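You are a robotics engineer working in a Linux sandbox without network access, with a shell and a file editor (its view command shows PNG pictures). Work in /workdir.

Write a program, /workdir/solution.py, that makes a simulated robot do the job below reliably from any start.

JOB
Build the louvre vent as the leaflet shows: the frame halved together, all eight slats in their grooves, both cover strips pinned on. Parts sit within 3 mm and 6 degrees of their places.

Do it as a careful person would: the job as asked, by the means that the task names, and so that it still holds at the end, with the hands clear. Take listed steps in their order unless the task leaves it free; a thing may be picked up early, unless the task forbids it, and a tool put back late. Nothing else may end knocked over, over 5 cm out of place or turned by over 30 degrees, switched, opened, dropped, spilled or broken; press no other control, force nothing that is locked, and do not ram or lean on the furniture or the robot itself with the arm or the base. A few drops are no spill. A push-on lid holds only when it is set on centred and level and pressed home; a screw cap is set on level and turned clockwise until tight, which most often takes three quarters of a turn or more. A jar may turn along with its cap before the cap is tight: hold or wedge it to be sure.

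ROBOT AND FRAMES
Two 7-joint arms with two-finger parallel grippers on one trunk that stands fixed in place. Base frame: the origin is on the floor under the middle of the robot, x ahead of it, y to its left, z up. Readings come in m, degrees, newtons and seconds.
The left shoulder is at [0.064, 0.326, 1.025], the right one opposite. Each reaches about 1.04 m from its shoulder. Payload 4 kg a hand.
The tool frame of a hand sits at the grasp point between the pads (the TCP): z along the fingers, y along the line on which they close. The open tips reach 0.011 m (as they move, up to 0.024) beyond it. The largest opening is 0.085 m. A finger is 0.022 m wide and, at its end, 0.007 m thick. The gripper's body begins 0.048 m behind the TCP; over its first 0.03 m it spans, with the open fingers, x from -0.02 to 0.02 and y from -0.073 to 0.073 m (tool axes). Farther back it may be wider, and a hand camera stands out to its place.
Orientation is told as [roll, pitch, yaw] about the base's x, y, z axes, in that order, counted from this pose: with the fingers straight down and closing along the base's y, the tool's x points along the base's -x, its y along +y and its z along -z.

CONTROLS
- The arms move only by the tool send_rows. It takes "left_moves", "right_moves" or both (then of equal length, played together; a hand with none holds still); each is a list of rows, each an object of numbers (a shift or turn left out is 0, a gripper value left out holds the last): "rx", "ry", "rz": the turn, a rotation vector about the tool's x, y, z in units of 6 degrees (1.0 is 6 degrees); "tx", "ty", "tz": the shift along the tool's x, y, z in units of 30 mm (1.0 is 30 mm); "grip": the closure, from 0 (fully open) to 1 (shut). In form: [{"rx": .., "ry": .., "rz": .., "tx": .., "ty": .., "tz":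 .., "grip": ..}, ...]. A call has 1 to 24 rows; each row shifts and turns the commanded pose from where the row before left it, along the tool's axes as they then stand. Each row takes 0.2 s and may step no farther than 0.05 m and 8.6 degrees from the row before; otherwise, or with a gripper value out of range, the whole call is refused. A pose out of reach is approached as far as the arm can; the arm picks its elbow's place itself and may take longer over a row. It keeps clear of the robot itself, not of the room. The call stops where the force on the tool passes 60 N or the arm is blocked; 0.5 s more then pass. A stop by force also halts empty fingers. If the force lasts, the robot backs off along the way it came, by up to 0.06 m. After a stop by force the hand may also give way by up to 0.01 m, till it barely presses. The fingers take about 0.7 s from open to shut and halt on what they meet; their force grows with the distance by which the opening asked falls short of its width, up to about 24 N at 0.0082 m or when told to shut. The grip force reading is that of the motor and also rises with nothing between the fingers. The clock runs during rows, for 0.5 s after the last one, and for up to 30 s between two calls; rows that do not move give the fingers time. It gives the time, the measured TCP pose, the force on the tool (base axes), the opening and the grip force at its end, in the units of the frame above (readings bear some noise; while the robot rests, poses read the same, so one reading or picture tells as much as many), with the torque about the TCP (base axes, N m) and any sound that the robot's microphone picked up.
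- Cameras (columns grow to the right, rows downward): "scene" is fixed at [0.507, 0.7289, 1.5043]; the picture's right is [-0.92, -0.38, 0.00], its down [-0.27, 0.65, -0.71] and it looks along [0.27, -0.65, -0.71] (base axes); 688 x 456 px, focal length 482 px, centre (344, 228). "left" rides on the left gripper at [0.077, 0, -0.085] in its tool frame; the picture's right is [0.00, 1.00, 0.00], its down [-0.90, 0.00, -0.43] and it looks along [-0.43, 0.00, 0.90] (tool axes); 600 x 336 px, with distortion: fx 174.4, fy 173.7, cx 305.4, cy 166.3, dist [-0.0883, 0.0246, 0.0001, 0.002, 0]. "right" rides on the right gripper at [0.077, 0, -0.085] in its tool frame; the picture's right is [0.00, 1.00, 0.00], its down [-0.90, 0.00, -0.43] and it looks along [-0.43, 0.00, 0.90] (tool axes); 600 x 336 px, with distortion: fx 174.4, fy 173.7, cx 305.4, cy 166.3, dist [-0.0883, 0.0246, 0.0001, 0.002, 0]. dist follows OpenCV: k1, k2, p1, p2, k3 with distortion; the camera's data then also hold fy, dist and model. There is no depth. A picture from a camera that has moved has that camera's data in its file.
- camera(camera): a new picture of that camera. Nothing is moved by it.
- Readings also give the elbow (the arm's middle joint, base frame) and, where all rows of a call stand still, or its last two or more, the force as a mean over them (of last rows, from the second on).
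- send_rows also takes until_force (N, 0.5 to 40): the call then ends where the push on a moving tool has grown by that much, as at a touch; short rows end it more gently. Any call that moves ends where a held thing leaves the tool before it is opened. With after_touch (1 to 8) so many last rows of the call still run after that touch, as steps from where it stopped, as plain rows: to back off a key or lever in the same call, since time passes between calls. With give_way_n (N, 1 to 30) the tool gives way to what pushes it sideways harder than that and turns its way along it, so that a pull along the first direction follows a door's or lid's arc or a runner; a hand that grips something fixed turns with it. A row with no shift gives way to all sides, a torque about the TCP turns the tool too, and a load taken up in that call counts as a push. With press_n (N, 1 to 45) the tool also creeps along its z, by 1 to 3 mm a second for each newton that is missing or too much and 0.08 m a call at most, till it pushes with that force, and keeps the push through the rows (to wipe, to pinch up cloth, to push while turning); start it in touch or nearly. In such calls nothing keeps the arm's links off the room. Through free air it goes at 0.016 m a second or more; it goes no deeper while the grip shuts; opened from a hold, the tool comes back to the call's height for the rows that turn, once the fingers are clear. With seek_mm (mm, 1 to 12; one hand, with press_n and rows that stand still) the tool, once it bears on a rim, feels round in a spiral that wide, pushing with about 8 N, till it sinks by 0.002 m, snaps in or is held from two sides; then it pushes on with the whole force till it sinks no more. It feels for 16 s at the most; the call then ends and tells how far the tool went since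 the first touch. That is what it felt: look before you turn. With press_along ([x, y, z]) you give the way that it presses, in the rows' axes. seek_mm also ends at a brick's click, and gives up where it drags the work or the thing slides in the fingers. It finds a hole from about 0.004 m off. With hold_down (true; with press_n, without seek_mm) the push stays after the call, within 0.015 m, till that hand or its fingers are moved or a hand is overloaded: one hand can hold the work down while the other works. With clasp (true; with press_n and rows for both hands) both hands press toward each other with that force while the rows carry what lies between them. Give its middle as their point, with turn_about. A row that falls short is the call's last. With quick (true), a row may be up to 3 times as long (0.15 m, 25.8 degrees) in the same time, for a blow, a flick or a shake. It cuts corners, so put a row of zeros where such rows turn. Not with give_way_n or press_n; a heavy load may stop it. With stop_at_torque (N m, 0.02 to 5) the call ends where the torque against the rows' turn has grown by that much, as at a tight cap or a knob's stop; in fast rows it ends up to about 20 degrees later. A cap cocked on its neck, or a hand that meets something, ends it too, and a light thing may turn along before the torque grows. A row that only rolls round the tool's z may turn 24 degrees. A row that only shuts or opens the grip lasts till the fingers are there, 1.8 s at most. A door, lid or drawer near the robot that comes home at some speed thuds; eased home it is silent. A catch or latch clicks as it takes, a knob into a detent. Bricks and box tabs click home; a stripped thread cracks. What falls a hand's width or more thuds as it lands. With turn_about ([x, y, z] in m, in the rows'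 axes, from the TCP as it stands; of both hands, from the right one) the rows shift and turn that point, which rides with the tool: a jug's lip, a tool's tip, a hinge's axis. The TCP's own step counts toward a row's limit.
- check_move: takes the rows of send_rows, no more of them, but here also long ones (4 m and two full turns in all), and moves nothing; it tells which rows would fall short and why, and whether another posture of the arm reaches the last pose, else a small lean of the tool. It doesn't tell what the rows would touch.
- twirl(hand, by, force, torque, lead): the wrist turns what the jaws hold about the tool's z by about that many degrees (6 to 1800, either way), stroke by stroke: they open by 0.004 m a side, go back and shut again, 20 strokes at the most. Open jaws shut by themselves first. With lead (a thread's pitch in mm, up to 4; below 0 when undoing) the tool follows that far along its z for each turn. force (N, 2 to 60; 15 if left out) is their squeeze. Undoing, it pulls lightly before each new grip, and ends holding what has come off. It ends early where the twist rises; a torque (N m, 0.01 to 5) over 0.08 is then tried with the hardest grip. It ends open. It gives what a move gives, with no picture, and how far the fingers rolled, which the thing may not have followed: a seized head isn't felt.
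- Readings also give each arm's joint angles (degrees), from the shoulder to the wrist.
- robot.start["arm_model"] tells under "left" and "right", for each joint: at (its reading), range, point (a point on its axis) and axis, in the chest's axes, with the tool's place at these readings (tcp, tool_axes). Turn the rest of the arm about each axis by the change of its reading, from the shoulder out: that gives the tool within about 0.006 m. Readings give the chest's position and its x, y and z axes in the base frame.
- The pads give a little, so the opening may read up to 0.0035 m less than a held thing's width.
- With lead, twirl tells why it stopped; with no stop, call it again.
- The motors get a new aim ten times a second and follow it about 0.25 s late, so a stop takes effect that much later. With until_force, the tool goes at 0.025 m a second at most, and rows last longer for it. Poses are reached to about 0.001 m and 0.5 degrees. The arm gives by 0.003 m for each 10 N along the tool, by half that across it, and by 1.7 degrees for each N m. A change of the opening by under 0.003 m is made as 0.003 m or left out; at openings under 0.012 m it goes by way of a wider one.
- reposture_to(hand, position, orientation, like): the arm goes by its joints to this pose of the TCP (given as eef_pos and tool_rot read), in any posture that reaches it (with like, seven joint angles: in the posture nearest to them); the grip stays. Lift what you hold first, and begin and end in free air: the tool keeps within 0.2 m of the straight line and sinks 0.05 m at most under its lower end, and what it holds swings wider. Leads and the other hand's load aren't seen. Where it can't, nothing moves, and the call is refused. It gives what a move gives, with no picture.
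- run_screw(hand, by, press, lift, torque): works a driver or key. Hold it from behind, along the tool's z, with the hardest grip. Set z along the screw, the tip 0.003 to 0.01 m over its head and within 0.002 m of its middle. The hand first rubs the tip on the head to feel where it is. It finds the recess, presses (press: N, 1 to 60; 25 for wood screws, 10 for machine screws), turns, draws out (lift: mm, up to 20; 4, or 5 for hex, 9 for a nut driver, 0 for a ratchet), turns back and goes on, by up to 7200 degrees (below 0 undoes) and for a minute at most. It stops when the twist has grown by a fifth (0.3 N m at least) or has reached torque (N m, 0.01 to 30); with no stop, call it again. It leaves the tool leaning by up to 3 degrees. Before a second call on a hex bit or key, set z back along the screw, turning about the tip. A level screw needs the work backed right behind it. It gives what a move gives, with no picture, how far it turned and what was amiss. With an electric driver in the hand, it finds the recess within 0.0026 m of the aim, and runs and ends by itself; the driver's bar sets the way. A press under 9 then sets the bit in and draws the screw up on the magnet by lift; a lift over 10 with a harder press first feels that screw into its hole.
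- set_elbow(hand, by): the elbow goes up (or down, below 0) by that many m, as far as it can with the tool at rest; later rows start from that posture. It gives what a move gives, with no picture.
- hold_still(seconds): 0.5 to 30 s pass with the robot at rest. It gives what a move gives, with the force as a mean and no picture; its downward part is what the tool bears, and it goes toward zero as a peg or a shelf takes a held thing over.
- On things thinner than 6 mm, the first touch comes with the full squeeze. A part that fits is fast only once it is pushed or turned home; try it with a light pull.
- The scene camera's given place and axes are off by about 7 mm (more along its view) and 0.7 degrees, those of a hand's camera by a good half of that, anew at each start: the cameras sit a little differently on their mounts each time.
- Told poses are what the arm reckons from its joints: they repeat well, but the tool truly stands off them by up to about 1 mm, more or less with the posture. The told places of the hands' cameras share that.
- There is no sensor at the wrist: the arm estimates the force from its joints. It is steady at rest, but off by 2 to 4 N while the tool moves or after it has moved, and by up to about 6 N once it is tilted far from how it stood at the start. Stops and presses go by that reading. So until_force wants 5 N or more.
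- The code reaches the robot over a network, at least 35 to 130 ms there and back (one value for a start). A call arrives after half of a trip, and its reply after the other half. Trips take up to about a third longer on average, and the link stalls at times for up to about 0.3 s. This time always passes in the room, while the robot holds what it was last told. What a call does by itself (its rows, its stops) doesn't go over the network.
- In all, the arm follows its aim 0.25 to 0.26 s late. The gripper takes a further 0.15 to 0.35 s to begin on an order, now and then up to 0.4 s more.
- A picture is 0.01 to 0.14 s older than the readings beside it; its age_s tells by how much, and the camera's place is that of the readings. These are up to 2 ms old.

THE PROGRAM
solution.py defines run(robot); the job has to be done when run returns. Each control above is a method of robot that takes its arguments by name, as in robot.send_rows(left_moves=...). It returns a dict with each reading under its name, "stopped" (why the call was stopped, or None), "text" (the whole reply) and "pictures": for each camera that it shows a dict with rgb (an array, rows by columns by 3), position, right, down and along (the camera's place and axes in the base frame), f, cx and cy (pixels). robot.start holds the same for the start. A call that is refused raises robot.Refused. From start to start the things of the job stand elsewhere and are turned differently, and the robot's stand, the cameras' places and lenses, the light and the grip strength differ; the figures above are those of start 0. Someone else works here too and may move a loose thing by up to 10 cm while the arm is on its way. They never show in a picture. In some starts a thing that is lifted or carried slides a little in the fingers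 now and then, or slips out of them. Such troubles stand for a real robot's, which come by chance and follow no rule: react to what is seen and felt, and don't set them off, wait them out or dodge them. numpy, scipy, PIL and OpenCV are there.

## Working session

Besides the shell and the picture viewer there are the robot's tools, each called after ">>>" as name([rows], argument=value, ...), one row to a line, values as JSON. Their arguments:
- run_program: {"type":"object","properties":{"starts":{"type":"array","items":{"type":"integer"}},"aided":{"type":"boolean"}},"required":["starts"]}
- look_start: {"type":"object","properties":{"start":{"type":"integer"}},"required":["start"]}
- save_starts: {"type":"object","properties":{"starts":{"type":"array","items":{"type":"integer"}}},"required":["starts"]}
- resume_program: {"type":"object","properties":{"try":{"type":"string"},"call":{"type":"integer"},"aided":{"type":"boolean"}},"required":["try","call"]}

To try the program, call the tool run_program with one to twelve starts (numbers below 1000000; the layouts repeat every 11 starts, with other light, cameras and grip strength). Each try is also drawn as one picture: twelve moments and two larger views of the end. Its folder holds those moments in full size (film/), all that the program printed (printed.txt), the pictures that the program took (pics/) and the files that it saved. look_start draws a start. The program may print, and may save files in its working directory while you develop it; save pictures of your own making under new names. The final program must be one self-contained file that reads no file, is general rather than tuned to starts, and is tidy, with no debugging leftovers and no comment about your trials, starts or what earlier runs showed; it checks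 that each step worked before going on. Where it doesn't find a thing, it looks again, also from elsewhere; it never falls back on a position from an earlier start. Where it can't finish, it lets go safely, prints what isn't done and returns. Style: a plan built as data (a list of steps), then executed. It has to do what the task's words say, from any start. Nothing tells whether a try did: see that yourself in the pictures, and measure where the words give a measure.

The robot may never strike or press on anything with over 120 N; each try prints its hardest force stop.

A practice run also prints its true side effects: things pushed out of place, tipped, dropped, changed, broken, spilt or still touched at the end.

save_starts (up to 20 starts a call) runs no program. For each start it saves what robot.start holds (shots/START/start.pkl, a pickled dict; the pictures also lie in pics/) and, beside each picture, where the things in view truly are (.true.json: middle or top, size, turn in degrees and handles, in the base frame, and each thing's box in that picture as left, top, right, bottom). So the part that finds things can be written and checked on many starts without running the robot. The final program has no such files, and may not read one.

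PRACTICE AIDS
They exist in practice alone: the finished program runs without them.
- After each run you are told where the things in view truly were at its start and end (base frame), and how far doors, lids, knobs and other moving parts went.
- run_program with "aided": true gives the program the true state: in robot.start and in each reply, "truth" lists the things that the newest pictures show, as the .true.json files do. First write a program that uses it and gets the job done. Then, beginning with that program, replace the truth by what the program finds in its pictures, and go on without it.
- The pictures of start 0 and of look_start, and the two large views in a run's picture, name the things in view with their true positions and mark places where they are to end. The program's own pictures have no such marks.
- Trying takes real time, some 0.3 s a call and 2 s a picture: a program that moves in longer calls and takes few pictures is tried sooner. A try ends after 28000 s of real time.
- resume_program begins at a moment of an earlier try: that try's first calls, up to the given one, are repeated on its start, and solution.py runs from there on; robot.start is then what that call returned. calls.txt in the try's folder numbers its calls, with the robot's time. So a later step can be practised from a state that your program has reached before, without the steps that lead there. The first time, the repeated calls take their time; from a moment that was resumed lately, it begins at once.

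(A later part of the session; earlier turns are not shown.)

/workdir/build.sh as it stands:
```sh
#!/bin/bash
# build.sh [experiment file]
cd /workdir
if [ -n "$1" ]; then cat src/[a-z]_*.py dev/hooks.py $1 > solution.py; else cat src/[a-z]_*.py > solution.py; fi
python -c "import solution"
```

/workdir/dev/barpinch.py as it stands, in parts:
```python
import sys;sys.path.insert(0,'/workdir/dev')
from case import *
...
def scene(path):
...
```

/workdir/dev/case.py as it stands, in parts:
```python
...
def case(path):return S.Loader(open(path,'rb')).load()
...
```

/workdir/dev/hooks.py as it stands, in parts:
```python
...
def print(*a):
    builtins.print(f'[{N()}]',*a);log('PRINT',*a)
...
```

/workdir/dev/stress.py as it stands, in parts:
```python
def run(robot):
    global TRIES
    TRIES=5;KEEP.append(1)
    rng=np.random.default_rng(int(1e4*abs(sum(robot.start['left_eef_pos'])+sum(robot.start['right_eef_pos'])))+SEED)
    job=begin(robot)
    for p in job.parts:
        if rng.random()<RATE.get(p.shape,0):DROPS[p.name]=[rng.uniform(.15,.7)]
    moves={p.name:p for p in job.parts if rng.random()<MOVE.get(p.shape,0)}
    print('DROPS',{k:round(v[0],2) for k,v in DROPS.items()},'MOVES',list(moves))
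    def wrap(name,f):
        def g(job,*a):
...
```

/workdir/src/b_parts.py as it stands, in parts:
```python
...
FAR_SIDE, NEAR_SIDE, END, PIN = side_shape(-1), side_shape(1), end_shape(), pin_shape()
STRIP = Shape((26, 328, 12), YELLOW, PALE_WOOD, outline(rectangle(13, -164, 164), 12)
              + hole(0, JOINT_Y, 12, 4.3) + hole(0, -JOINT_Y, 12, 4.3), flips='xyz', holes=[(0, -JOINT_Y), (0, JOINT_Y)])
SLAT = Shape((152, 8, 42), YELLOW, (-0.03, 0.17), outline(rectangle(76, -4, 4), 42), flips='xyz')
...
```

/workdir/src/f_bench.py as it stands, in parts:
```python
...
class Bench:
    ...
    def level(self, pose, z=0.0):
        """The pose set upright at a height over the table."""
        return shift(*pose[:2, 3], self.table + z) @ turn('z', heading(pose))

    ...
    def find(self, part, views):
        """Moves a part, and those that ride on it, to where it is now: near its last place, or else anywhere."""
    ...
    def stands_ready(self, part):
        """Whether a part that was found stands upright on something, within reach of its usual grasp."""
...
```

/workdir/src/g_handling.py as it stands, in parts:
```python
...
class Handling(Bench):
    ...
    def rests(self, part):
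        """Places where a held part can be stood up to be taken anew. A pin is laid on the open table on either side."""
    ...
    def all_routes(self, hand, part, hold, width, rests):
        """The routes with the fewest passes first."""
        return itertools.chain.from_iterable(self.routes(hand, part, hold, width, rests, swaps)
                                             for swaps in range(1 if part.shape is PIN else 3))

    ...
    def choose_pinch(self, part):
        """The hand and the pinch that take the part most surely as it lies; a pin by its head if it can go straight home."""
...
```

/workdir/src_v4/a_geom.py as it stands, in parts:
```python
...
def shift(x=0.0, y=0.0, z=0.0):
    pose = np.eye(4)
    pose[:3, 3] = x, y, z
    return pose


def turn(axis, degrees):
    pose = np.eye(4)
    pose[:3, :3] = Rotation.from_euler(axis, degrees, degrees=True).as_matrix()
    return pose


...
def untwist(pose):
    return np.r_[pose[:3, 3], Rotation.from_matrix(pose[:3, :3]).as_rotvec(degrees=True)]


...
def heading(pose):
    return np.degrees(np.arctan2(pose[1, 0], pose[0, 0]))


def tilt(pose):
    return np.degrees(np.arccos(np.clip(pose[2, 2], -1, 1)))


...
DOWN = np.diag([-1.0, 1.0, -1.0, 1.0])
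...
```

>>> resume_program(try="036_start41", call=263, aided=true)

```text
start 41: the program ran to its end; ended at 684 s after 99 calls; force stops 0; side effects: none; picture: runs/039_start41/film.png
truly, at the start (base frame, m): far vent side middle [0.794, -0.025, 0.762], turned -104.0 degrees; near vent side middle [0.626, -0.037, 0.762], turned -108.0 degrees; vent end middle [0.736, -0.229, 0.762], turned -88.0 degrees; cover strip middle [0.738, -0.343, 0.746], turned 1.0 degrees; vent end middle [0.717, -0.283, 0.762], turned -83.0 degrees; cover strip middle [0.8, -0.453, 0.746], turned 12.0 degrees; louvre slat middle [0.736, 0.422, 0.769], turned -92.0 degrees; louvre slat middle [0.735, 0.393, 0.769], turned -92.0 degrees; louvre slat middle [0.733, 0.364, 0.769], turned -92.0 degrees; louvre slat middle [0.732, 0.335, 0.769], turned -92.0 degrees; louvre slat middle [0.731, 0.306, 0.769], turned -92.0 degrees; louvre slat middle [0.73, 0.277, 0.769], turned -92.0 degrees; louvre slat middle [0.728, 0.248, 0.769], turned -92.0 degrees; louvre slat middle [0.727, 0.219, 0.769], turned -92.0 degrees; headed pin middle [0.577, 0.283, 0.769], turned -93.0 degrees; headed pin middle [0.575, 0.246, 0.769], turned -93.0 degrees
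truly, at the end (base frame, m): far vent side middle [0.781, -0.016, 0.762], turned -102.0 degrees; near vent side middle [0.624, 0.019, 0.762], turned -102.0 degrees; vent end middle [0.732, 0.138, 0.762], turned -102.0 degrees; cover strip middle [0.738, -0.343, 0.746], turned 1.0 degrees; vent end middle [0.673, -0.136, 0.762], turned -102.0 degrees; cover strip middle [0.8, -0.453, 0.746], turned 12.0 degrees; louvre slat middle [0.739, 0.427, 0.769], turned -94.0 degrees; louvre slat middle [0.737, 0.398, 0.769], turned -94.0 degrees; louvre slat middle [0.735, 0.369, 0.769], turned -94.0 degrees; louvre slat middle [0.733, 0.34, 0.769], turned -94.0 degrees; louvre slat middle [0.731, 0.311, 0.769], turned -94.0 degrees; louvre slat middle [0.711, 0.044, 0.764], turned -102.0 degrees; louvre slat middle [0.718, 0.072, 0.764], turned -102.0 degrees; louvre slat middle [0.724, 0.1, 0.764], turned -102.0 degrees; headed pin middle [0.577, 0.283, 0.769], turned -93.0 degrees; headed pin middle [0.575, 0.246, 0.769], turned -93.0 degrees
[280] slat 2: the slat 2 had to be drawn into the open
[362] The louvre vent is built.
```

>>> resume_program(try="037_start39", call=139, aided=true)

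```text
start 39: the program ran to its end; ended at 1075 s after 279 calls; force stops 0; side effects: vent far on the floor; picture: runs/040_start39/film.png
truly, at the start (base frame, m): far vent side middle [0.86, 0.005, 0.762], turned -93.0 degrees; near vent side middle [0.701, -0.022, 0.762], turned -97.0 degrees; vent end middle [0.657, -0.23, 0.762], turned -85.0 degrees; cover strip middle [0.742, -0.352, 0.746], turned -1.0 degrees; vent end middle [0.742, -0.279, 0.762], turned -88.0 degrees; cover strip middle [0.72, -0.427, 0.746], turned -7.0 degrees; louvre slat middle [0.788, 0.415, 0.769], turned -104.0 degrees; louvre slat middle [0.781, 0.387, 0.769], turned -104.0 degrees; louvre slat middle [0.774, 0.358, 0.769], turned -104.0 degrees; louvre slat middle [0.767, 0.33, 0.769], turned -104.0 degrees; louvre slat middle [0.76, 0.302, 0.769], turned -104.0 degrees; louvre slat middle [0.753, 0.274, 0.769], turned -104.0 degrees; louvre slat middle [0.746, 0.246, 0.769], turned -104.0 degrees; louvre slat middle [0.739, 0.218, 0.769], turned -104.0 degrees; headed pin middle [0.623, 0.38, 0.769], turned -90.0 degrees; headed pin middle [0.624, 0.342, 0.769], turned -90.0 degrees
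truly, at the end (base frame, m): far vent side middle [0.306, -0.191, 0.01], turned -89.0 degrees; near vent side middle [0.554, 0.033, 0.75], turned -100.0 degrees; vent end middle [0.657, -0.23, 0.762], turned -87.0 degrees; cover strip middle [0.742, -0.352, 0.746], turned -1.0 degrees; vent end middle [0.742, -0.279, 0.762], turned -88.0 degrees; cover strip middle [0.72, -0.427, 0.746], turned -7.0 degrees; louvre slat middle [0.788, 0.415, 0.769], turned -104.0 degrees; louvre slat middle [0.781, 0.387, 0.769], turned -104.0 degrees; louvre slat middle [0.774, 0.358, 0.769], turned -104.0 degrees; louvre slat middle [0.767, 0.33, 0.769], turned -104.0 degrees; louvre slat middle [0.76, 0.302, 0.769], turned -104.0 degrees; louvre slat middle [0.725, 0.281, 0.769], turned -104.0 degrees; louvre slat middle [0.714, 0.253, 0.769], turned -103.0 degrees; louvre slat middle [0.714, 0.223, 0.769], turned -104.0 degrees; headed pin middle [0.622, 0.38, 0.769], turned -94.0 degrees; headed pin middle [0.62, 0.342, 0.769], turned -94.0 degrees
[163] far side: the near side is not where it was
[205] far side: the near side was not found
[247] far side: the near side was not found
[289] far side: the near side was not found
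[290] far side: the right arm was stopped on its way
[332] far side: the near side was not found
[374] far side: the near side was not found
[416] far side: the near side was not found
[418] Not done: far side, near side, end 1
```

```bash
cd /workdir; W=200 ./lg 040_start39 139 300 all | awk '!/  move/ || /\[(15[0-9]|16[0-4]|29[01])\]/' | cut -c1-200 | head -60
```

```text
[150] fit left 5 warp [-0.02  0.12  0.09 -0.08 -0.04 -0.04] ()
[150] SEARCH 5 80000 share 0.24 [544.9   12.58 767.3 ] tilt 37 9s TRUE [-112.8 -443.6  195.1] BIG at [0.495, -0.429, 0.991] yaw 118.0 tilt 91
[151]   move left [530.3  15.5 892.1] err [ 0.33  0.19 -0.62] F [-0.7  0.7  0.2] w 0.0 st 467 
[153]   move left [545.4 -57.3 892. ] err [-0.22  0.27 -0.05] F [-2.4  1.   1.1] w 0.0 st 710 
[155]   move left [563.1  97.8 892.5] err [ 0.23  0.44 -0.21] F [-2.2 -1.9 -0.5] w 0.0 st 445 
[157]   move left [513.6  -8.4 888.3] err [-0.23 -0.66 -0.03] F [-0.4  0.7 -1.2] w 0.0 st 644 
[159]   move left [533.9 124.3 887.1] err [-0.15 -0.   -0.17] F [-1.5 -2.3 -0.8] w 0.0 st 437 
[160] fit left 5 warp [ 0.06  0.04  0.1  -0.02  0.03  0.01] ()
[160] SEARCH 5 30000 share 0.26 [547.76  34.56 762.94] tilt 161 7s TRUE [ -49.6  466.1 -223.6] BIG at [0.495, -0.429, 0.991] yaw 119.0 tilt 90
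[160] STANDS_READY False
[160] ---- begin far side
[161]   move left [ 480.1  360.  1019.6] err [ 0.1  0.  -0.4] F [-0.6 -1.7 -0.4] w 0.0 st 518 
[162]   move right [571.4   1.  838.4] err [ 0.29 -0.66  1.79] F [-0.2  1.4 -0.6] w 43.7 st 541 
[163] fit right 1 warp [-0.04 -0.05  0.13  0.01 -0.01  0.  ] ((6, 4, 2.5, 2),)
[163]        near side  [-2.36  2.65 -0.   -0.   -0.   -0.88] [[6, 113], [12, 55]] missed TRUE [-19.8  -4.7 -11.7] BIG at [0.554, 0.033, 0.75] yaw -100.0 tilt 90
[163] PRINT far side: the near side is not where it was
[164]   move right [ 480.7 -399.3 1020. ] err [0.7 0.7 0. ] F [-1.   0.8 -1.5] w 43.7 st 524 
[174] fit left 5 warp [ 0.01 -0.02  0.05  0.02  0.02  0.01] ()
[174] SEARCH 5 80000 share 0.06 [379.08 -50.95 875.49] tilt 141 9s TRUE [-102.3   57.3  199.1] BIG at [0.554, 0.033, 0.75] yaw -100.0 tilt 90
[194] SEARCH 14 250000 share 0.09 [877.06 -46.57 831.02] tilt 129 37s TRUE [ 84.6 149.5 296.3] BIG at [0.554, 0.033, 0.75] yaw -100.0 tilt 90
[205] fit right 5 warp [-0.01 -0.01 -0.11 -0.01 -0.03 -0.01] ()
[205] SEARCH 5 30000 share -0.02 [817.05 -80.11 792.44] tilt 16 7s TRUE [  73.2 -280.     3.9] BIG at [0.554, 0.033, 0.75] yaw -100.0 tilt 90
[205] PRINT far side: the near side was not found
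[216] fit left 5 warp [-0.09 -0.14  0.01  0.04 -0.02  0.06] ()
[216] SEARCH 5 80000 share 0.01 [383.21 -15.13 875.75] tilt 115 8s TRUE [213.   23.4 -36.9] BIG at [0.554, 0.033, 0.75] yaw -100.0 tilt 90
[236] SEARCH 14 250000 share 0.07 [899.94 -13.82 785.48] tilt 142 36s TRUE [-289.7  -75.5 -183.1] BIG at [0.554, 0.033, 0.75] yaw -100.0 tilt 90
[247] fit right 5 warp [-0.09 -0.01 -0.06 -0.01 -0.03 -0.01] ()
[247] SEARCH 5 30000 share -0.07 [829.69 -47.57 815.84] tilt 100 7s TRUE [  11.8 -214.9 -201.3] BIG at [0.554, 0.033, 0.75] yaw -100.0 tilt 90
[247] PRINT far side: the near side was not found
[258] fit left 5 warp [-0.11 -0.12 -0.03  0.02 -0.04  0.06] ()
[258] SEARCH 5 80000 share -0.01 [851.05 -61.2  821.82] tilt 83 9s TRUE [-133.6  191.1  218.8] BIG at [0.554, 0.033, 0.75] yaw -100.0 tilt 90
[278] SEARCH 14 250000 share -0.01 [907.92  -3.13 798.9 ] tilt 87 39s TRUE [-64.1  67.  346.9] BIG at [0.554, 0.033, 0.75] yaw -100.0 tilt 90
[289] fit right 5 warp [-0.02  0.23 -0.01 -0.05 -0.   -0.05] ()
[289] SEARCH 5 30000 share -0.03 [813.45 -28.55 754.29] tilt 95 7s TRUE [  -6.8 -238.1  120. ] BIG at [0.554, 0.033, 0.75] yaw -100.0 tilt 90
[289] PRINT far side: the near side was not found
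[290]   move right [ 549.  -344.6  989.3] err [ 69.   55.4 -30.7] F [-1.9 -0.2  1.7] w 3.5 st 560 stopped in row 9 (right hand): the held thing left the tool; the commanded pose is now the measured on
[290] PRINT far side: the right arm was stopped on its way
[291]   move right [ 479.3 -399.2 1020.1] err [-0.7  0.8  0.1] F [ 0.2 -1.3  1.5] w 0.0 st 522 
```

View /workdir/runs/040_start39/film.png

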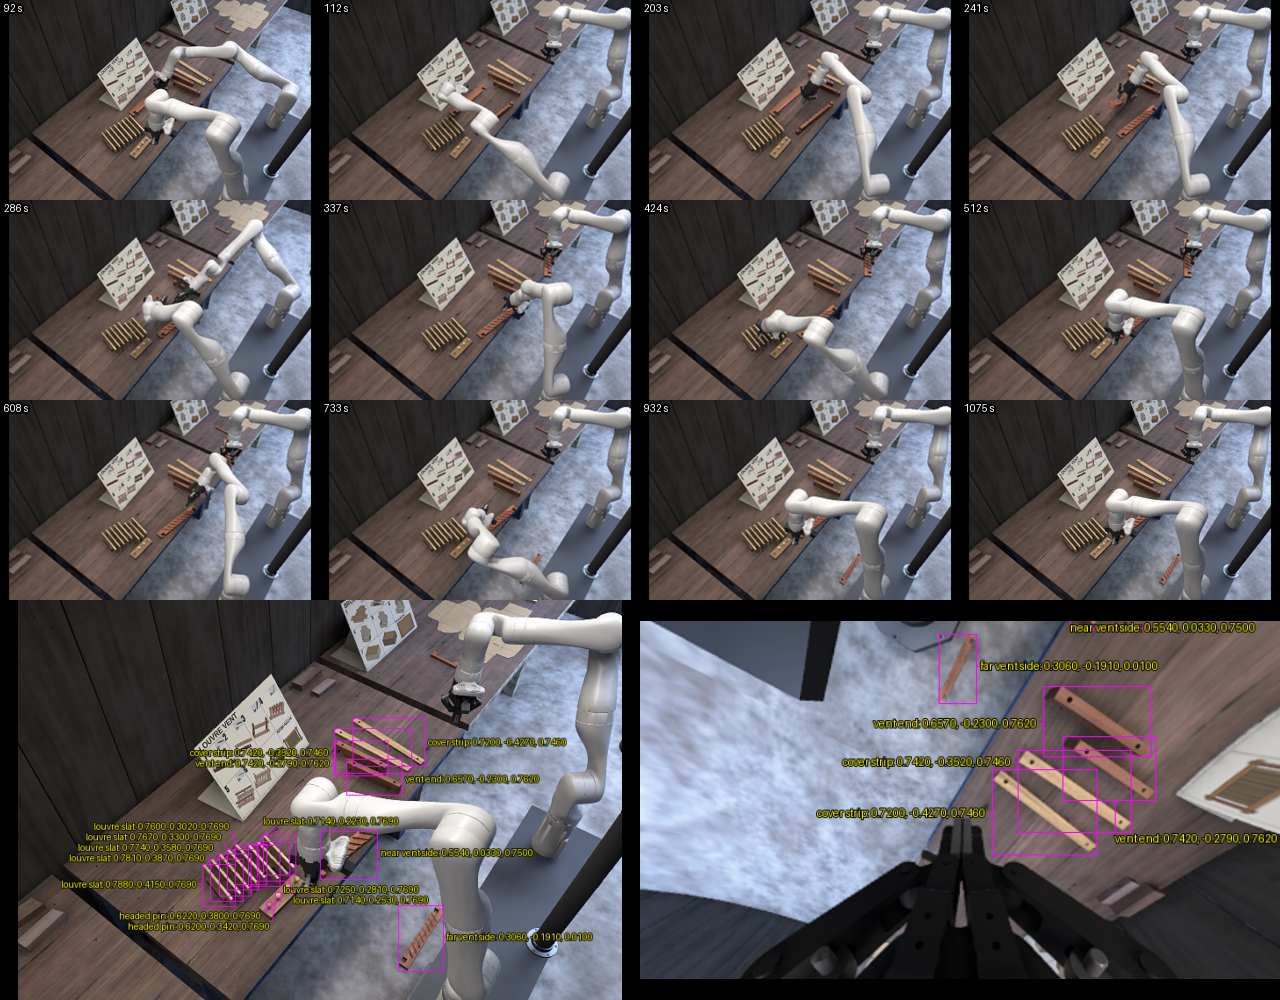

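```bash
cd /workdir && nproc; cp runs/035_start39/state0030.pkl runs/037_start39/; cat > /tmp/t.py <<'EOF'
import sys;sys.path.insert(0,'/workdir/dev')
from barpinch import *
path='runs/037_start39/case0150_80000.pkl'
job,part=scene(path);views=case(path)[0]
part.pose=job.level(shift(740,8,0)@turn('z',-9));job.look_round=lambda s:views
job.find(part,views);print(heading(part.pose),tilt(part.pose),job.stands_ready(part))
h,p=job.choose_pinch(part);print(h.name,p.width,untwist(p.hold@DOWN),len(next(job.all_routes(h,part,p.hold,p.width,job.rests(part)))))
EOF
python /tmp/t.py; cat > dev/x.py <<'EOF'
SEED=1
RATE={PIN:.4,SLAT:.15,END:.4,STRIP:.4,FAR_SIDE:.5,NEAR_SIDE:.5}
MOVE={SLAT:.05,END:.2,STRIP:.2,PIN:.1,FAR_SIDE:.2,NEAR_SIDE:.2}
EOF
sed -i 's/TRIES=5;/TRIES=8;/' dev/stress.py; cat dev/stress.py >> dev/x.py; ./build.sh dev/x.py
```

```text
2
[0] 7_start39/case0150_80000.pkl share 0.57 [740.42   8.69 761.79] tilt 1 8s TRUE [-0.3 -0.7  0.2]
[0] 170.5335504545162 1.451299170723726 False
[0] right 20.0 [  0.     5.84  58.1  -10.99  10.99  89.51] 3
```

>>> run_program(starts=[39,43,44,45,46,48], aided=true)

```text
start 39: the program ran to its end; ended at 380 s after 127 calls; force stops 0; side effects: none; picture: runs/041_start39/film.png
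truly, at the start (base frame, m): far vent side middle [0.86, 0.005, 0.762], turned -93.0 degrees; near vent side middle [0.701, -0.022, 0.762], turned -97.0 degrees; vent end middle [0.657, -0.23, 0.762], turned -85.0 degrees; cover strip middle [0.742, -0.352, 0.746], turned -1.0 degrees; vent end middle [0.742, -0.279, 0.762], turned -88.0 degrees; cover strip middle [0.72, -0.427, 0.746], turned -7.0 degrees; louvre slat middle [0.788, 0.415, 0.769], turned -104.0 degrees; louvre slat middle [0.781, 0.387, 0.769], turned -104.0 degrees; louvre slat middle [0.774, 0.358, 0.769], turned -104.0 degrees; louvre slat middle [0.767, 0.33, 0.769], turned -104.0 degrees; louvre slat middle [0.76, 0.302, 0.769], turned -104.0 degrees; louvre slat middle [0.753, 0.274, 0.769], turned -104.0 degrees; louvre slat middle [0.746, 0.246, 0.769], turned -104.0 degrees; louvre slat middle [0.739, 0.218, 0.769], turned -104.0 degrees; headed pin middle [0.623, 0.38, 0.769], turned -90.0 degrees; headed pin middle [0.624, 0.342, 0.769], turned -90.0 degrees
truly, at the end (base frame, m): far vent side middle [0.825, 0.005, 0.75], turned -94.0 degrees; near vent side middle [0.58, 0.029, 0.762], turned -99.0 degrees; vent end middle [0.657, -0.23, 0.762], turned -85.0 degrees; cover strip middle [0.742, -0.352, 0.746], turned -1.0 degrees; vent end middle [0.742, -0.279, 0.762], turned -88.0 degrees; cover strip middle [0.72, -0.427, 0.746], turned -7.0 degrees; louvre slat middle [0.788, 0.415, 0.769], turned -104.0 degrees; louvre slat middle [0.781, 0.387, 0.769], turned -104.0 degrees; louvre slat middle [0.774, 0.358, 0.769], turned -104.0 degrees; louvre slat middle [0.767, 0.33, 0.769], turned -104.0 degrees; louvre slat middle [0.76, 0.302, 0.769], turned -104.0 degrees;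 louvre slat middle [0.753, 0.274, 0.769], turned -104.0 degrees; louvre slat middle [0.746, 0.246, 0.769], turned -104.0 degrees; louvre slat middle [0.739, 0.218, 0.769], turned -104.0 degrees; headed pin middle [0.623, 0.38, 0.769], turned -90.0 degrees; headed pin middle [0.624, 0.342, 0.769], turned -90.0 degrees
[0] DROPS {'far side': 0.45, 'near side': 0.57, 'end 1': 0.51, 'slat 5': 0.42, 'cover strip 1': 0.5, 'cover strip 2': 0.27, 'pin 2': 0.15} MOVES ['pin 3']
[54] far side: the far side slipped out of the fingers
[65] far side: the far side lies where the fingers cannot take it
[75] far side: the far side lies where the fingers cannot take it
[85] far side: the far side lies where the fingers cannot take it
[95] far side: the far side lies where the fingers cannot take it
[105] far side: the far side lies where the fingers cannot take it
[115] far side: the far side lies where the fingers cannot take it
[125] far side: the far side lies where the fingers cannot take it
[127] Not done: far side, near side, end 1, end 2, squaring the frame, slat 1, slat 2, slat 3, slat 4, slat 5, slat 6, slat 7, slat 8, checking the slats, squaring the louvre, cover strip 1, cover strip 2, pin 1, pin 2, pin 3, pin 4, last check, withdrawing

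start 43: the program ran to its end; ended at 1367 s after 798 calls; force stops 0; side effects: none; picture: runs/041_start43/film.png
truly, at the start (base frame, m): far vent side middle [0.828, -0.022, 0.762], turned -96.0 degrees; near vent side middle [0.637, 0.0, 0.762], turned -98.0 degrees; vent end middle [0.752, -0.223, 0.762], turned -91.0 degrees; cover strip middle [0.717, -0.347, 0.746], turned 1.0 degrees; vent end middle [0.739, -0.288, 0.762], turned -96.0 degrees; cover strip middle [0.829, -0.441, 0.746], turned -13.0 degrees; louvre slat middle [0.781, 0.398, 0.769], turned -95.0 degrees; louvre slat middle [0.778, 0.369, 0.769], turned -95.0 degrees; louvre slat middle [0.776, 0.34, 0.769], turned -95.0 degrees; louvre slat middle [0.774, 0.311, 0.769], turned -95.0 degrees; louvre slat middle [0.771, 0.283, 0.769], turned -95.0 degrees; louvre slat middle [0.769, 0.254, 0.769], turned -95.0 degrees; louvre slat middle [0.767, 0.225, 0.769], turned -95.0 degrees; louvre slat middle [0.764, 0.196, 0.769], turned -95.0 degrees; headed pin middle [0.614, 0.376, 0.769], turned -92.0 degrees; headed pin middle [0.612, 0.338, 0.769], turned -92.0 degrees
truly, at the end (base frame, m): far vent side middle [0.75, -0.015, 0.762], turned -101.0 degrees; near vent side middle [0.593, 0.015, 0.762], turned -101.0 degrees; vent end middle [0.699, 0.138, 0.762], turned -101.0 degrees; cover strip middle [0.717, -0.347, 0.746], turned 1.0 degrees; vent end middle [0.645, -0.137, 0.762], turned -101.0 degrees; cover strip middle [0.829, -0.441, 0.746], turned -13.0 degrees; louvre slat middle [0.702, 0.138, 0.805], turned -101.0 degrees; louvre slat middle [0.658, -0.072, 0.764], turned -101.0 degrees; louvre slat middle [0.663, -0.043, 0.764], turned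 -101.0 degrees; louvre slat middle [0.675, 0.014, 0.764], turned -101.0 degrees; louvre slat middle [0.669, -0.015, 0.764], turned -101.0 degrees; louvre slat middle [0.68, 0.042, 0.764], turned -101.0 degrees; louvre slat middle [0.685, 0.071, 0.764], turned 79.0 degrees; louvre slat middle [0.692, 0.099, 0.764], turned -101.0 degrees; headed pin middle [0.614, 0.376, 0.769], turned -92.0 degrees; headed pin middle [0.612, 0.338, 0.769], turned -92.0 degrees
[0] DROPS {'far side': 0.59, 'slat 1': 0.33, 'slat 2': 0.51, 'slat 4': 0.27, 'slat 6': 0.2, 'slat 8': 0.17} MOVES ['near side', 'end 1', 'slat 3', 'slat 4', 'pin 1']
[43] MOVED belief near side [28.56 60.22]
[45] near side: the near side is not where it was
[80] MOVED belief end 1 [-54.23  15.47]
[86] end 1: the end 1 is not where it was
[186] slat 1: the slat 1 slipped out of the fingers
[224] slat 2: the slat 2 slipped out of the fingers
[276] MOVED belief slat rack [-48.64   2.45]
[278] slat 3: the slat 3 is not where it was
[308] slat 3: the slat 3 does not go into its grooves
[339] MOVED belief slat rack [-7.95 34.49]
[347] slat 4: the slat 4 slipped out of the fingers
[407] slat 4: the slat 4 does not go into its grooves
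[440] slat 5: the slat 5 is not where it was
[452] slat 5: the slat 5 is not where it was
[500] slat 6: the slat 6 slipped out of the fingers
[550] slat 7: the slat 7 does not go into its grooves
[590] slat 8: the slat 8 slipped out of the fingers
[616] slat 8: the slat 8 does not go into its grooves
[645] slat 8: the slat 8 does not go into its grooves
[673] slat 8: the slat 8 does not go into its grooves
[701] slat 8: the slat 8 does not go into its grooves
[728] slat 8: the slat 8 does not go into its grooves
[755] slat 8: the slat 8 does not go into its grooves
[784] slat 8: the slat 8 does not go into its grooves
[798] Not done: slat 8, checking the slats, squaring the louvre, cover strip 1, cover strip 2, pin 1, pin 2, pin 3, pin 4, last check, withdrawing

start 44: the program ran to its end; ended at 1566 s after 921 calls; force stops 0; side effects: none; picture: runs/041_start44/film.png
truly, at the start (base frame, m): far vent side middle [0.849, -0.017, 0.762], turned -93.0 degrees; near vent side middle [0.565, 0.029, 0.762], turned -94.0 degrees; vent end middle [0.797, -0.232, 0.762], turned -95.0 degrees; cover strip middle [0.755, -0.345, 0.746], turned -2.0 degrees; vent end middle [0.721, -0.297, 0.762], turned -90.0 degrees; cover strip middle [0.768, -0.446, 0.746], turned 6.0 degrees; louvre slat middle [0.773, 0.446, 0.769], turned -98.0 degrees; louvre slat middle [0.769, 0.418, 0.769], turned -98.0 degrees; louvre slat middle [0.766, 0.389, 0.769], turned -98.0 degrees; louvre slat middle [0.762, 0.36, 0.769], turned -98.0 degrees; louvre slat middle [0.758, 0.331, 0.769], turned -98.0 degrees; louvre slat middle [0.754, 0.303, 0.769], turned -98.0 degrees; louvre slat middle [0.75, 0.274, 0.769], turned -98.0 degrees; louvre slat middle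 [0.746, 0.245, 0.769], turned -98.0 degrees; headed pin middle [0.606, 0.396, 0.769], turned -94.0 degrees; headed pin middle [0.603, 0.358, 0.769], turned -94.0 degrees
truly, at the end (base frame, m): far vent side middle [0.733, 0.032, 0.762], turned -96.0 degrees; near vent side middle [0.573, 0.049, 0.762], turned -96.0 degrees; vent end middle [0.668, 0.18, 0.762], turned 84.0 degrees; cover strip middle [0.733, 0.033, 0.79], turned 84.0 degrees; vent end middle [0.638, -0.099, 0.762], turned -96.0 degrees; cover strip middle [0.573, 0.049, 0.79], turned 84.0 degrees; louvre slat middle [0.641, -0.06, 0.764], turned -96.0 degrees; louvre slat middle [0.645, -0.032, 0.764], turned -96.0 degrees; louvre slat middle [0.647, -0.003, 0.764], turned -96.0 degrees; louvre slat middle [0.651, 0.026, 0.764], turned -96.0 degrees; louvre slat middle [0.654, 0.055, 0.764], turned -96.0 degrees; louvre slat middle [0.659, 0.084, 0.764], turned -96.0 degrees; louvre slat middle [0.66, 0.113, 0.764], turned -96.0 degrees; louvre slat middle [0.664, 0.141, 0.764], turned -96.0 degrees; headed pin middle [0.588, 0.188, 0.789], turned 133.0 degrees; headed pin middle [0.558, -0.09, 0.789], turned -105.0 degrees
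[0] DROPS {'near side': 0.42, 'end 1': 0.68, 'slat 2': 0.35, 'cover strip 1': 0.44, 'pin 2': 0.69, 'pin 3': 0.61, 'pin 4': 0.17} MOVES ['end 1', 'cover strip 1', 'pin 1']
[56] MOVED belief end 1 [ 10.26 -32.29]
[62] end 1: the end 1 is not where it was
[84] end 1: the end 1 slipped out of the fingers
[148] end 1: the end 1 was not caught
[173] end 1: the end 1 slipped out of the fingers
[218] end 1: the end 1 was not caught
[236] end 1: the end 1 had to be drawn into the open
[281] end 1: the end 1 was not caught
[412] slat 2: the slat 2 slipped out of the fingers
[562] MOVED belief cover strip 1 [-78.3   11.42]
[564] cover strip 1: the cover strip 1 is not where it was
[593] cover strip 1: the cover strip 1 slipped out of the fingers
[637] MOVED belief pin block [14.69 24.1 ]
[640] pin 1: the pin block is not where it was
[688] pin 2: the pin 2 slipped out of the fingers
[723] pin 2: the pin 2 has to be taken another way
[779] pin 3: the pin 3 slipped out of the fingers
[837] pin 4: the pin 4 slipped out of the fingers
[861] pin 4: the pin 4 was not caught
[916] The louvre vent is built.
[921] VERDICT 0.8 0.8 1.0 0.3 0.7 0.9 1.2 0.6 0.5 1.5 0.6 0.9 0.8 1.1 0.6 1.0 ? ?

start 45: the program ran to its end; ended at 1571 s after 742 calls; force stops 0; side effects: none; picture: runs/041_start45/film.png
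truly, at the start (base frame, m): far vent side middle [0.838, -0.018, 0.762], turned -103.0 degrees; near vent side middle [0.655, 0.026, 0.762], turned -91.0 degrees; vent end middle [0.692, -0.223, 0.762], turned -90.0 degrees; cover strip middle [0.755, -0.344, 0.746], turned -3.0 degrees; vent end middle [0.733, -0.277, 0.762], turned -92.0 degrees; cover strip middle [0.726, -0.429, 0.746], turned 8.0 degrees; louvre slat middle [0.736, 0.452, 0.769], turned -91.0 degrees; louvre slat middle [0.736, 0.423, 0.769], turned -91.0 degrees; louvre slat middle [0.735, 0.394, 0.769], turned -91.0 degrees; louvre slat middle [0.735, 0.365, 0.769], turned -91.0 degrees; louvre slat middle [0.734, 0.336, 0.769], turned -91.0 degrees; louvre slat middle [0.734, 0.307, 0.769], turned -91.0 degrees; louvre slat middle [0.733, 0.278, 0.769], turned -91.0 degrees; louvre slat middle [0.733, 0.249, 0.769], turned -91.0 degrees; headed pin middle [0.581, 0.366, 0.769], turned -78.0 degrees; headed pin middle [0.589, 0.329, 0.769], turned -78.0 degrees
truly, at the end (base frame, m): far vent side middle [0.764, 0.011, 0.762], turned -104.0 degrees; near vent side middle [0.608, 0.048, 0.762], turned -104.0 degrees; vent end middle [0.719, 0.166, 0.762], turned -103.0 degrees; cover strip middle [0.755, -0.344, 0.746], turned -3.0 degrees; vent end middle [0.652, -0.106, 0.762], turned -103.0 degrees; cover strip middle [0.726, -0.429, 0.746], turned 8.0 degrees; louvre slat middle [0.66, -0.069, 0.764], turned -103.0 degrees; louvre slat middle [0.668, -0.041, 0.764], turned 77.0 degrees; louvre slat middle [0.676, -0.013, 0.764], turned -103.0 degrees; louvre slat middle [0.681, 0.016, 0.764], turned -103.0 degrees; louvre slat middle [0.688, 0.044, 0.764], turned -103.0 degrees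; louvre slat middle [0.697, 0.072, 0.764], turned -103.0 degrees; louvre slat middle [0.704, 0.1, 0.764], turned -103.0 degrees; louvre slat middle [0.71, 0.128, 0.764], turned -103.0 degrees; headed pin middle [0.581, 0.366, 0.769], turned -78.0 degrees; headed pin middle [0.589, 0.329, 0.769], turned -78.0 degrees
[0] DROPS {'far side': 0.49, 'end 2': 0.31, 'slat 7': 0.16, 'cover strip 2': 0.53, 'pin 3': 0.38, 'pin 4': 0.24} MOVES ['end 2']
[94] MOVED belief end 2 [-15.71  55.15]
[117] end 2: the end 2 is not where it was
[149] end 2: the end 2 slipped out of the fingers
[281] slat 7: the slat 7 slipped out of the fingers
[361] slat 8: the slat 8 does not go into its grooves
[398] checking the slats: not all slats lie home
[408] checking the slats: not all slats lie home
[427] checking the slats: not all slats lie home
[437] checking the slats: not all slats lie home
[445] checking the slats: not all slats lie home
[455] slat 2: the slat 2 does not lie home in its grooves
[495] slat 2: the slat 2 was not found
[543] slat 2: the slat 2 had to be drawn into the open
[583] slat 2: the slat 2 was not found
[623] slat 2: the slat 2 was not found
[669] slat 2: the slat 2 had to be drawn into the open
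[699] slat 2: the slat 2 was not caught
[740] slat 2: the slat 2 was not found
[742] Not done: slat 2, slat 4, checking the slats, squaring the louvre, cover strip 1, cover strip 2, pin 1, pin 2, pin 3, pin 4, last check, withdrawing

start 46: the program ran to its end; ended at 546 s after 323 calls; force stops 0; side effects: none; picture: runs/041_start46/film.png
truly, at the start (base frame, m): far vent side middle [0.824, -0.016, 0.762], turned -79.0 degrees; near vent side middle [0.568, 0.028, 0.762], turned -92.0 degrees; vent end middle [0.801, -0.229, 0.762], turned -92.0 degrees; cover strip middle [0.77, -0.338, 0.746], turned -3.0 degrees; vent end middle [0.687, -0.285, 0.762], turned -93.0 degrees; cover strip middle [0.694, -0.419, 0.746], turned -1.0 degrees; louvre slat middle [0.726, 0.437, 0.769], turned -81.0 degrees; louvre slat middle [0.73, 0.409, 0.769], turned -81.0 degrees; louvre slat middle [0.735, 0.38, 0.769], turned -81.0 degrees; louvre slat middle [0.739, 0.351, 0.769], turned -81.0 degrees; louvre slat middle [0.744, 0.323, 0.769], turned -81.0 degrees; louvre slat middle [0.748, 0.294, 0.769], turned -81.0 degrees; louvre slat middle [0.752, 0.265, 0.769], turned -81.0 degrees; louvre slat middle [0.757, 0.237, 0.769], turned -81.0 degrees; headed pin middle [0.613, 0.347, 0.769], turned -89.0 degrees; headed pin middle [0.613, 0.309, 0.769], turned -89.0 degrees
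truly, at the end (base frame, m): far vent side middle [0.748, -0.016, 0.762], turned -102.0 degrees; near vent side middle [0.592, 0.017, 0.762], turned -102.0 degrees; vent end middle [0.667, -0.021, 0.762], turned -12.0 degrees; cover strip middle [0.77, -0.338, 0.746], turned -3.0 degrees; vent end middle [0.687, -0.285, 0.762], turned -93.0 degrees; cover strip middle [0.694, -0.419, 0.746], turned -1.0 degrees; louvre slat middle [0.726, 0.437, 0.769], turned -81.0 degrees; louvre slat middle [0.73, 0.409, 0.769], turned -81.0 degrees; louvre slat middle [0.735, 0.38, 0.769], turned -81.0 degrees; louvre slat middle [0.739, 0.351, 0.769], turned -81.0 degrees; louvre slat middle [0.744, 0.323, 0.769], turned -81.0 degrees; louvre slat middle [0.748, 0.294, 0.769], turned -81.0 degrees; louvre slat middle [0.752, 0.265, 0.769], turned -81.0 degrees; louvre slat middle [0.757, 0.237, 0.769], turned -81.0 degrees; headed pin middle [0.614, 0.271, 0.769], turned -89.0 degrees; pin block middle [0.614, 0.29, 0.75], turned -89.0 degrees
[0] DROPS {'end 1': 0.22, 'slat 2': 0.39, 'slat 6': 0.37, 'pin 1': 0.62, 'pin 2': 0.54} MOVES ['end 1', 'cover strip 1']
[56] MOVED belief end 1 [-23.47  14.23]
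[62] end 1: the end 1 is not where it was
[84] end 1: the end 1 slipped out of the fingers
[149] end 1: the end 1 was not caught
[195] end 1: the end 1 was not caught
[213] end 1: the end 1 had to be drawn into the open
[260] end 1: the end 1 was not caught
[303] end 1: the end 1 was not caught
[321] end 1: the end 1 had to be drawn into the open
[323] Not done: end 1, end 2, squaring the frame, slat 1, slat 2, slat 3, slat 4, slat 5, slat 6, slat 7, slat 8, checking the slats, squaring the louvre, cover strip 1, cover strip 2, pin 1, pin 2, pin 3, pin 4, last check, withdrawing

start 48: the program ran to its end; ended at 1216 s after 721 calls; force stops 0; side effects: none; picture: runs/041_start48/film.png
truly, at the start (base frame, m): far vent side middle [0.788, -0.019, 0.762], turned -77.0 degrees; near vent side middle [0.695, 0.014, 0.762], turned -85.0 degrees; vent end middle [0.679, -0.232, 0.762], turned -93.0 degrees; cover strip middle [0.85, -0.345, 0.746], turned 3.0 degrees; vent end middle [0.681, -0.276, 0.762], turned -90.0 degrees; cover strip middle [0.719, -0.443, 0.746], turned -16.0 degrees; louvre slat middle [0.769, 0.437, 0.769], turned -93.0 degrees; louvre slat middle [0.767, 0.408, 0.769], turned -93.0 degrees; louvre slat middle [0.766, 0.379, 0.769], turned -93.0 degrees; louvre slat middle [0.764, 0.35, 0.769], turned -93.0 degrees; louvre slat middle [0.762, 0.321, 0.769], turned -93.0 degrees; louvre slat middle [0.761, 0.292, 0.769], turned -93.0 degrees; louvre slat middle [0.759, 0.263, 0.769], turned -93.0 degrees; louvre slat middle [0.757, 0.234, 0.769], turned -93.0 degrees; headed pin middle [0.575, 0.372, 0.769], turned -92.0 degrees; headed pin middle [0.574, 0.334, 0.769], turned -92.0 degrees
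truly, at the end (base frame, m): far vent side middle [0.731, 0.034, 0.762], turned -96.0 degrees; near vent side middle [0.572, 0.05, 0.762], turned -96.0 degrees; vent end middle [0.666, 0.181, 0.762], turned -96.0 degrees; cover strip middle [0.732, 0.034, 0.79], turned 84.0 degrees; vent end middle [0.638, -0.098, 0.762], turned -96.0 degrees; cover strip middle [0.573, 0.05, 0.79], turned 84.0 degrees; louvre slat middle [0.64, -0.059, 0.764], turned -96.0 degrees; louvre slat middle [0.645, -0.031, 0.764], turned -96.0 degrees; louvre slat middle [0.646, -0.002, 0.764], turned -96.0 degrees; louvre slat middle [0.65, 0.027, 0.764], turned -96.0 degrees; louvre slat middle [0.652, 0.056, 0.764], turned -96.0 degrees; louvre slat middle [0.656, 0.085, 0.764], turned -96.0 degrees; louvre slat middle [0.659, 0.114, 0.764], turned -96.0 degrees; louvre slat middle [0.661, 0.142, 0.764], turned -96.0 degrees; headed pin middle [0.586, 0.189, 0.789], turned 134.0 degrees; headed pin middle [0.558, -0.089, 0.789], turned -108.0 degrees
[0] DROPS {'near side': 0.5, 'cover strip 2': 0.36, 'pin 4': 0.55} MOVES ['near side', 'slat 2', 'slat 8', 'cover strip 2']
[45] far side: the near side is not where it was
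[70] MOVED belief near side [ 37.4  -60.39]
[72] near side: the near side is not where it was
[176] MOVED belief slat rack [-27.07  47.58]
[178] slat 2: the slat 2 is not where it was
[200] slat 2: the slat 2 is not where it was
[264] slat 4: the slat 4 does not go into its grooves
[286] slat 4: the slat 4 slipped out of the fingers
[399] MOVED belief slat rack [-38.23   3.05]
[401] slat 8: the slat 8 is not where it was
[446] MOVED belief cover strip 2 [ 8.27 61.03]
[448] cover strip 2: the cover strip 2 is not where it was
[477] cover strip 2: the cover strip 2 slipped out of the fingers
[652] pin 4: the pin 4 slipped out of the fingers
[716] The louvre vent is built.
[721] VERDICT 0.5 0.6 1.3 0.7 1.5 1.4 1.7 1.0 1.5 0.7 0.5 1.8 1.0 0.7 0.4 1.0 ? ?
```

```bash
cd /workdir; python dev/eases.py 041 | cut -c1-120; W=200 ./lg 041_start43 600 648 all | cut -c1-200 | grep -v "^\[[0-9]*\]        \(far\|near\|end\|frame\)" | head -70
```

```text
041_start39
041_start43
  slat 1 dx  1.1 dy -0.1  0.5: -0.4 -0.1 | -0.9 |  0.7 -0.2 
  slat 2 dx  0.1 dy -0.1 -0.4: -0.4 -1.0 | -1.0 |  0.2 -0.5 
  slat 3 dx  1.4 dy -0.5  0.4: -0.5  5.4 | -0.1 FAILED
  slat 3 dx  0.2 dy -0.2 -0.3: -0.6 -0.0 |  0.2 |  0.2 -0.1 
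  slat 4 dx  0.9 dy  0.8  0.5: -0.1  5.7 |  0.8 FAILED
  slat 4 dx  1.6 dy  0.0  0.4: -0.2 -0.1 | -1.0 | -0.4 -0.7 
  slat 5 dx  1.2 dy  0.3  0.6: -0.5  0.2 | -0.8 |  0.2 -0.2 
  slat 6 dx  1.6 dy  0.5  0.7: -0.2 -0.9 | -0.3 | -0.2 -0.2 
  slat 7 dx  2.2 dy  0.1  0.4: -0.0  5.3 | -0.8 FAILED
  slat 7 dx  2.5 dy  1.3  1.3:  0.0 -0.0 | -0.6 | -1.0  0.1 
  slat 8 dx  1.6 dy  1.0  0.9: -0.9  6.2 |  0.4 FAILED
  slat 8 dx  2.9 dy  0.5  0.3:  0.3  0.3 |  1.9 | -0.0 FAILED
  slat 8 dx  1.9 dy  0.7  0.2:  0.6  5.9 |  0.5 FAILED
  slat 8 dx  1.5 dy  0.3  0.0: -0.9 -0.0 |  2.1 | -0.8 FAILED
  slat 8 dx  2.0 dy  0.1 -0.1: -0.6  5.1 |  0.2 FAILED
  slat 8 dx  1.8 dy  0.2 -0.3:  0.2  5.7 |  0.2 FAILED
  slat 8 dx  1.6 dy  0.3  0.8: -0.4  0.1 |  1.6 | -0.7 FAILED
041_start44
  slat 1 dx  0.3 dy  0.5  0.2:  0.2 -0.0 | -0.2 | -0.3 -0.1 
  slat 2 dx  1.2 dy -0.2 -0.7: -0.0  0.1 | -0.6 |  0.3 -1.0 
  slat 3 dx  0.7 dy  0.0 -0.8:  0.0 -0.1 | -0.9 |  0.5 -0.3 
  slat 4 dx  0.4 dy  0.5 -0.3: -0.5 -0.4 | -0.9 | -0.6 -0.6 
  slat 5 dx  1.2 dy  0.9  0.0: -0.9 -0.4 | -0.8 | -0.0 -0.7 
  slat 6 dx -0.5 dy  0.6  0.7: -0.1 -0.1 |  0.1 | -0.0 -0.5 
  slat 7 dx -0.1 dy  0.3  0.9: -0.6  0.4 | -0.2 |  0.1 -0.5 
  slat 8 dx -0.2 dy -0.1 -0.0: -0.8 -0.5 | -0.6 | -0.2 -0.2 
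041_start45
  slat 1 dx -0.1 dy  0.0 -0.6: -1.1 -0.3 | -0.4 | -0.4 -1.1 
  slat 2 dx  0.7 dy -0.4 -0.3: -0.1 -0.1 | -0.1 |  0.4 -0.5 
  slat 3 dx  1.4 dy  0.4  0.4: -0.9 -0.3 | -0.3 | -0.3 -0.2 
  slat 4 dx  0.1 dy -0.4 -0.5: -0.8  0.1 | -0.3 | -0.1  0.1 
  slat 5 dx  0.2 dy -0.6 -0.9:  0.1 -0.6 | -1.0 |  0.2 -0.9 
  slat 6 dx  0.7 dy -0.3 -0.4: -0.5  0.0 | -0.4 | -0.1  0.2 
  slat 7 dx  0.4 dy  0.2 -0.1: -0.3  0.6 | -0.2 |  0.4  0.3 
  slat 8 dx  1.5 dy  0.4 -0.2: -0.6  5.0 |  0.1 FAILED
  slat 8 dx -0.2 dy  0.7  0.8: -0.1  0.0 |  0.1 | -0.2 -0.0 
041_start46
041_start48
  slat 1 dx  1.7 dy -0.5 -0.1:  0.0 -0.2 | -1.0 | -0.0 -0.1 
  slat 2 dx  0.2 dy  0.1 -0.2: -0.2  0.0 | -0.7 |  0.2 -0.4 
  slat 3 dx  0.3 dy -0.4 -0.7: -0.3 -0.3 | -0.8 |  0.3 -0.4 
  slat 4 dx  0.9 dy -0.2  0.3: -0.4  4.1 |  0.2 FAILED
  slat 4 dx  0.3 dy  0.1  0.4: -0.3  0.0 | -0.1 |  0.4  0.1 
  slat 5 dx  0.9 dy  0.4  0.3:  0.1  0.0 | -0.1 |  0.3 -0.5 
  slat 6 dx -0.2 dy  0.5  0.1:  0.5 -0.2 | -0.3 | -0.3 -0.0 
  slat 7 dx  1.2 dy  0.0 -0.4:  0.4 -1.0 | -0.5 |  0.1 -0.4 
  slat 8 dx  0.2 dy  0.0 -0.6: -0.4  0.8 |  0.1 | -0.3  0.3 
[600] fit left 5 warp [-0.08 -0.26  0.03  0.   -0.01 -0.08] ()
[600] SEARCH 5 80000 share 0.41 [778.54 386.74 783.42] tilt 179 7s TRUE [-0.2  2.3  0.5]
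[600] STANDS_READY True
[600] ---- begin slat 8
[601]   move left [ 479.5  360.1 1019.2] err [-0.49  0.09 -0.8 ] F [0.7 0.7 0.9] w 0.0 st 517 
[602]   move right [ 641.  -146.4  869.2] err [ 0.3   0.48 -0.66] F [-0.3  2.8  1.6] w 0.0 st 583 
[604]   move right [670.3  -0.3 869.6] err [-0.05 -0.46 -0.05] F [-2.4  2.7  0.1] w 0.0 st 647 
[605] fit right 2 warp [-0.02  0.25 -0.55 -0.    0.    0.01] ((6, 4, 2.5, 2),)
[605] SIDE_ERRORS [0.76 0.39]
[606]   move right [ 479.5 -401.2 1020.3] err [-0.35 -1.07 -0.3 ] F [-0.7  4.5  1.3] w 0.0 st 522 
[607]   move left [748.1 390.9 867.4] err [ 0.6  -0.11 -0.03] F [-0.2  0.7 -0.5] w 16.0 st 562 
[608] fit left 1 warp [ 0.   -0.02 -0.01  0.    0.   -0.  ] ((6, 4, 2.5, 2),)
[608]        slat 8  [-1.01  0.15 -0.    0.   -0.    0.1 ] [[38, 40], [3, 3]]  TRUE [1.2 1.7 0.7]
[609]   move left [747.2 391.2 842.6] err [ 0.68 -0.01  0.16] F [0.2 0.8 0.9] w 16.0 st 556 
[610]   move left [746.8 390.6 813. ] err [ 0.28 -0.61  0.56] F [ 1.1  1.4 -0.2] w 16.0 st 552 
[612]   move left [ 611.3 -141.2  835.5] err [-0.23 -0.73 -0.19] F [ 2.6  0.8 -0.4] w 8.0 st 707 
[613] fit left 1 warp [ 0.41  0.48 -0.37 -0.01  0.1   0.13] ((6, 4, 2.5, 2),)
[613]        slat 8 HELD [ 0.    0.17 -1.47 -0.    0.   -0.  ] [[2, 4], [3, 3]] missed TRUE [ 1.5  1.6 -0.3]
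[613] NOTE_GRIP 1.5
[614]   move left [ 612.7 -137.6  831.7] err [ 0.85  0.48 -0.71] F [ 0.9  0.7 -1.5] w 8.0 st 705 
[615]   move left [ 612.  -136.1  825.5] err [-0.74 -2.56  5.73] F [-0.6  0.7  6.5] w 8.0 st 701 
[615] EASE False
[616]   move left [ 610.4 -142.5  835.8] err [-0.59  0.01  0.45] F [ 2.5  1.3 -1.5] w 8.0 st 710 
[616] PRINT slat 8: the slat 8 does not go into its grooves
[617] CAN_FOLLOW True
[617] CHOOSE_ROUTE [array([698., 137., 783.])]
[618]   move left [667.9 143.3 846. ] err [-0.01 -0.1   0.39] F [0.6 1.1 0.6] w 8.0 st 500 
[619]   move left [668.2 143.3 844.6] err [ 0.25 -0.08  0.78] F [0.1 0.7 0. ] w 8.0 st 500 
[620]   move left [668.1 143.3 842. ] err [ 0.15 -0.08  0.16] F [ 0.1  0.7 -0.1] w 8.0 st 500 
[621]   move left [668.4 143.3 840.7] err [ 0.45 -0.09  0.83] F [ 0.6  0.9 -0.3] w 8.0 st 500 
[622]   move left [668.2 143.2 838.2] err [ 0.25 -0.19  0.31] F [0.7 1.1 0.1] w 8.0 st 499 
[623]   move left [668.4 143.3 836.1] err [ 0.45 -0.1   0.19] F [-0.3  0.6  0.1] w 8.0 st 499 
[624]   move left [668.3 143.3 835.3] err [ 0.35 -0.1   1.36] F [0.3 1.1 1.1] w 8.0 st 499 
[625]   move left [668.4 143.3 835.2] err [ 0.44 -0.11  3.24] F [0.1 1.2 3.9] w 8.0 st 500 
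[625] FEEL 48.7 7s
[626]   move left [668.2 143.3 835.2] err [ 0.25 -0.1   0.5 ] F [0.3 0.9 1.3] w 8.0 st 499 
[628]   move left [647.4 147.6 875.1] err [0.14 0.26 0.64] F [-0.2 -0.1  0.2] w 19.5 st 487 
[628] ---- begin slat 8
[629]   move left [ 479.8  359.4 1023.2] err [-0.08 -0.16  1.13] F [0.2 1.3 0.5] w 19.5 st 520 
[630]   move right [ 642.  -147.6  877.9] err [ 0.28 -0.11  0.11] F [-1.6  4.4  1.6] w 0.0 st 586 
[632]   move right [671.   -0.4 878. ] err [ 0.08 -0.04  0.22] F [-2.2  4.8 -0.1] w 0.0 st 648 
[633] fit right 2 warp [ 0.03  0.09 -0.29 -0.06 -0.01  0.01] ((6, 4, 2.5, 2),)
[633] SIDE_ERRORS [1.05 0.58]
[634]   move right [ 480.4 -401.3 1020.7] err [ 0.47 -1.31 -0.12] F [-0.3  5.   0.2] w 0.0 st 524 
[635]   move left [667.7 142.8 891.1] err [ 0.16 -0.55  0.05] F [-0.4  1.1  0.3] w 15.7 st 512 
[636] fit left 1 warp [-0.   -0.02  0.01  0.   -0.   -0.  ] ((6, 4, 2.5, 2),)
[636]        slat 8  [-0.01 -0.24 -0.    0.   -0.    0.09] [[31, 40], [3, 3]]  TRUE [1.6 1.2 0.8]
[637]   move left [667.2 142.6 864.6] err [-0.3  -0.53  0.18] F [0.  0.7 1.9] w 15.7 st 504 
[638]   move left [667.8 143.2 833.9] err [ 0.31  0.07 -0.52] F [-0.2  0.5  0.3] w 15.7 st 498 
[640]   move left [ 611.3 -140.3  834.6] err [ 0.13 -0.3  -0.2 ] F [ 2.1  1.7 -1.5] w 8.0 st 706 
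[641] fit left 1 warp [ 0.47  0.55 -0.42 -0.03  0.13  0.13] ((6, 4, 2.5, 2),)
[641]        slat 8 HELD [ 0.    0.02 -1.8  -0.    0.   -0.  ] [[2, 4], [3, 3]] missed TRUE [ 2.6  1.1 -0.6] BIG at [0.648, -0.128, 0.808] yaw -101.0 tilt 36
[641] NOTE_GRIP 1.8
[642]   move left [ 612.3 -137.4  832.1] err [0.77 0.01 0.39] F [ 2.7  0.5 -1.4] w 8.0 st 704 
[643]   move left [ 612.8 -132.5  819.7] err [0.38 0.36 0.63] F [1.3 2.5 0.8] w 8.0 st 700 
[643] EASE True
[644]   move left [ 613.6 -125.   809.9] err [-0.51 -0.77  1.76] F [1.5 0.6 1.9] w 8.0 st 693 
[644] EASE False 6s
[645]   move left [ 610.8 -142.   834.5] err [ 0.14 -0.16 -0.14] F [ 1.6  0.6 -1.3] w 8.0 st 707 
[645] PRINT slat 8: the slat 8 does not go into its grooves
[646] CAN_FOLLOW True
[646] CHOOSE_ROUTE [array([699., 138., 783.])]
[647]   move left [668.3 144.8 844.2] err [ 0.09  0.86 -0.61] F [ 0.9  0.6 -0.1] w 8.0 st 500 
[648]   move left [668.4 144.3 842.1] err [ 0.13  0.21 -0.53] F [1.  0.5 0.1] w 8.0 st 500 
```

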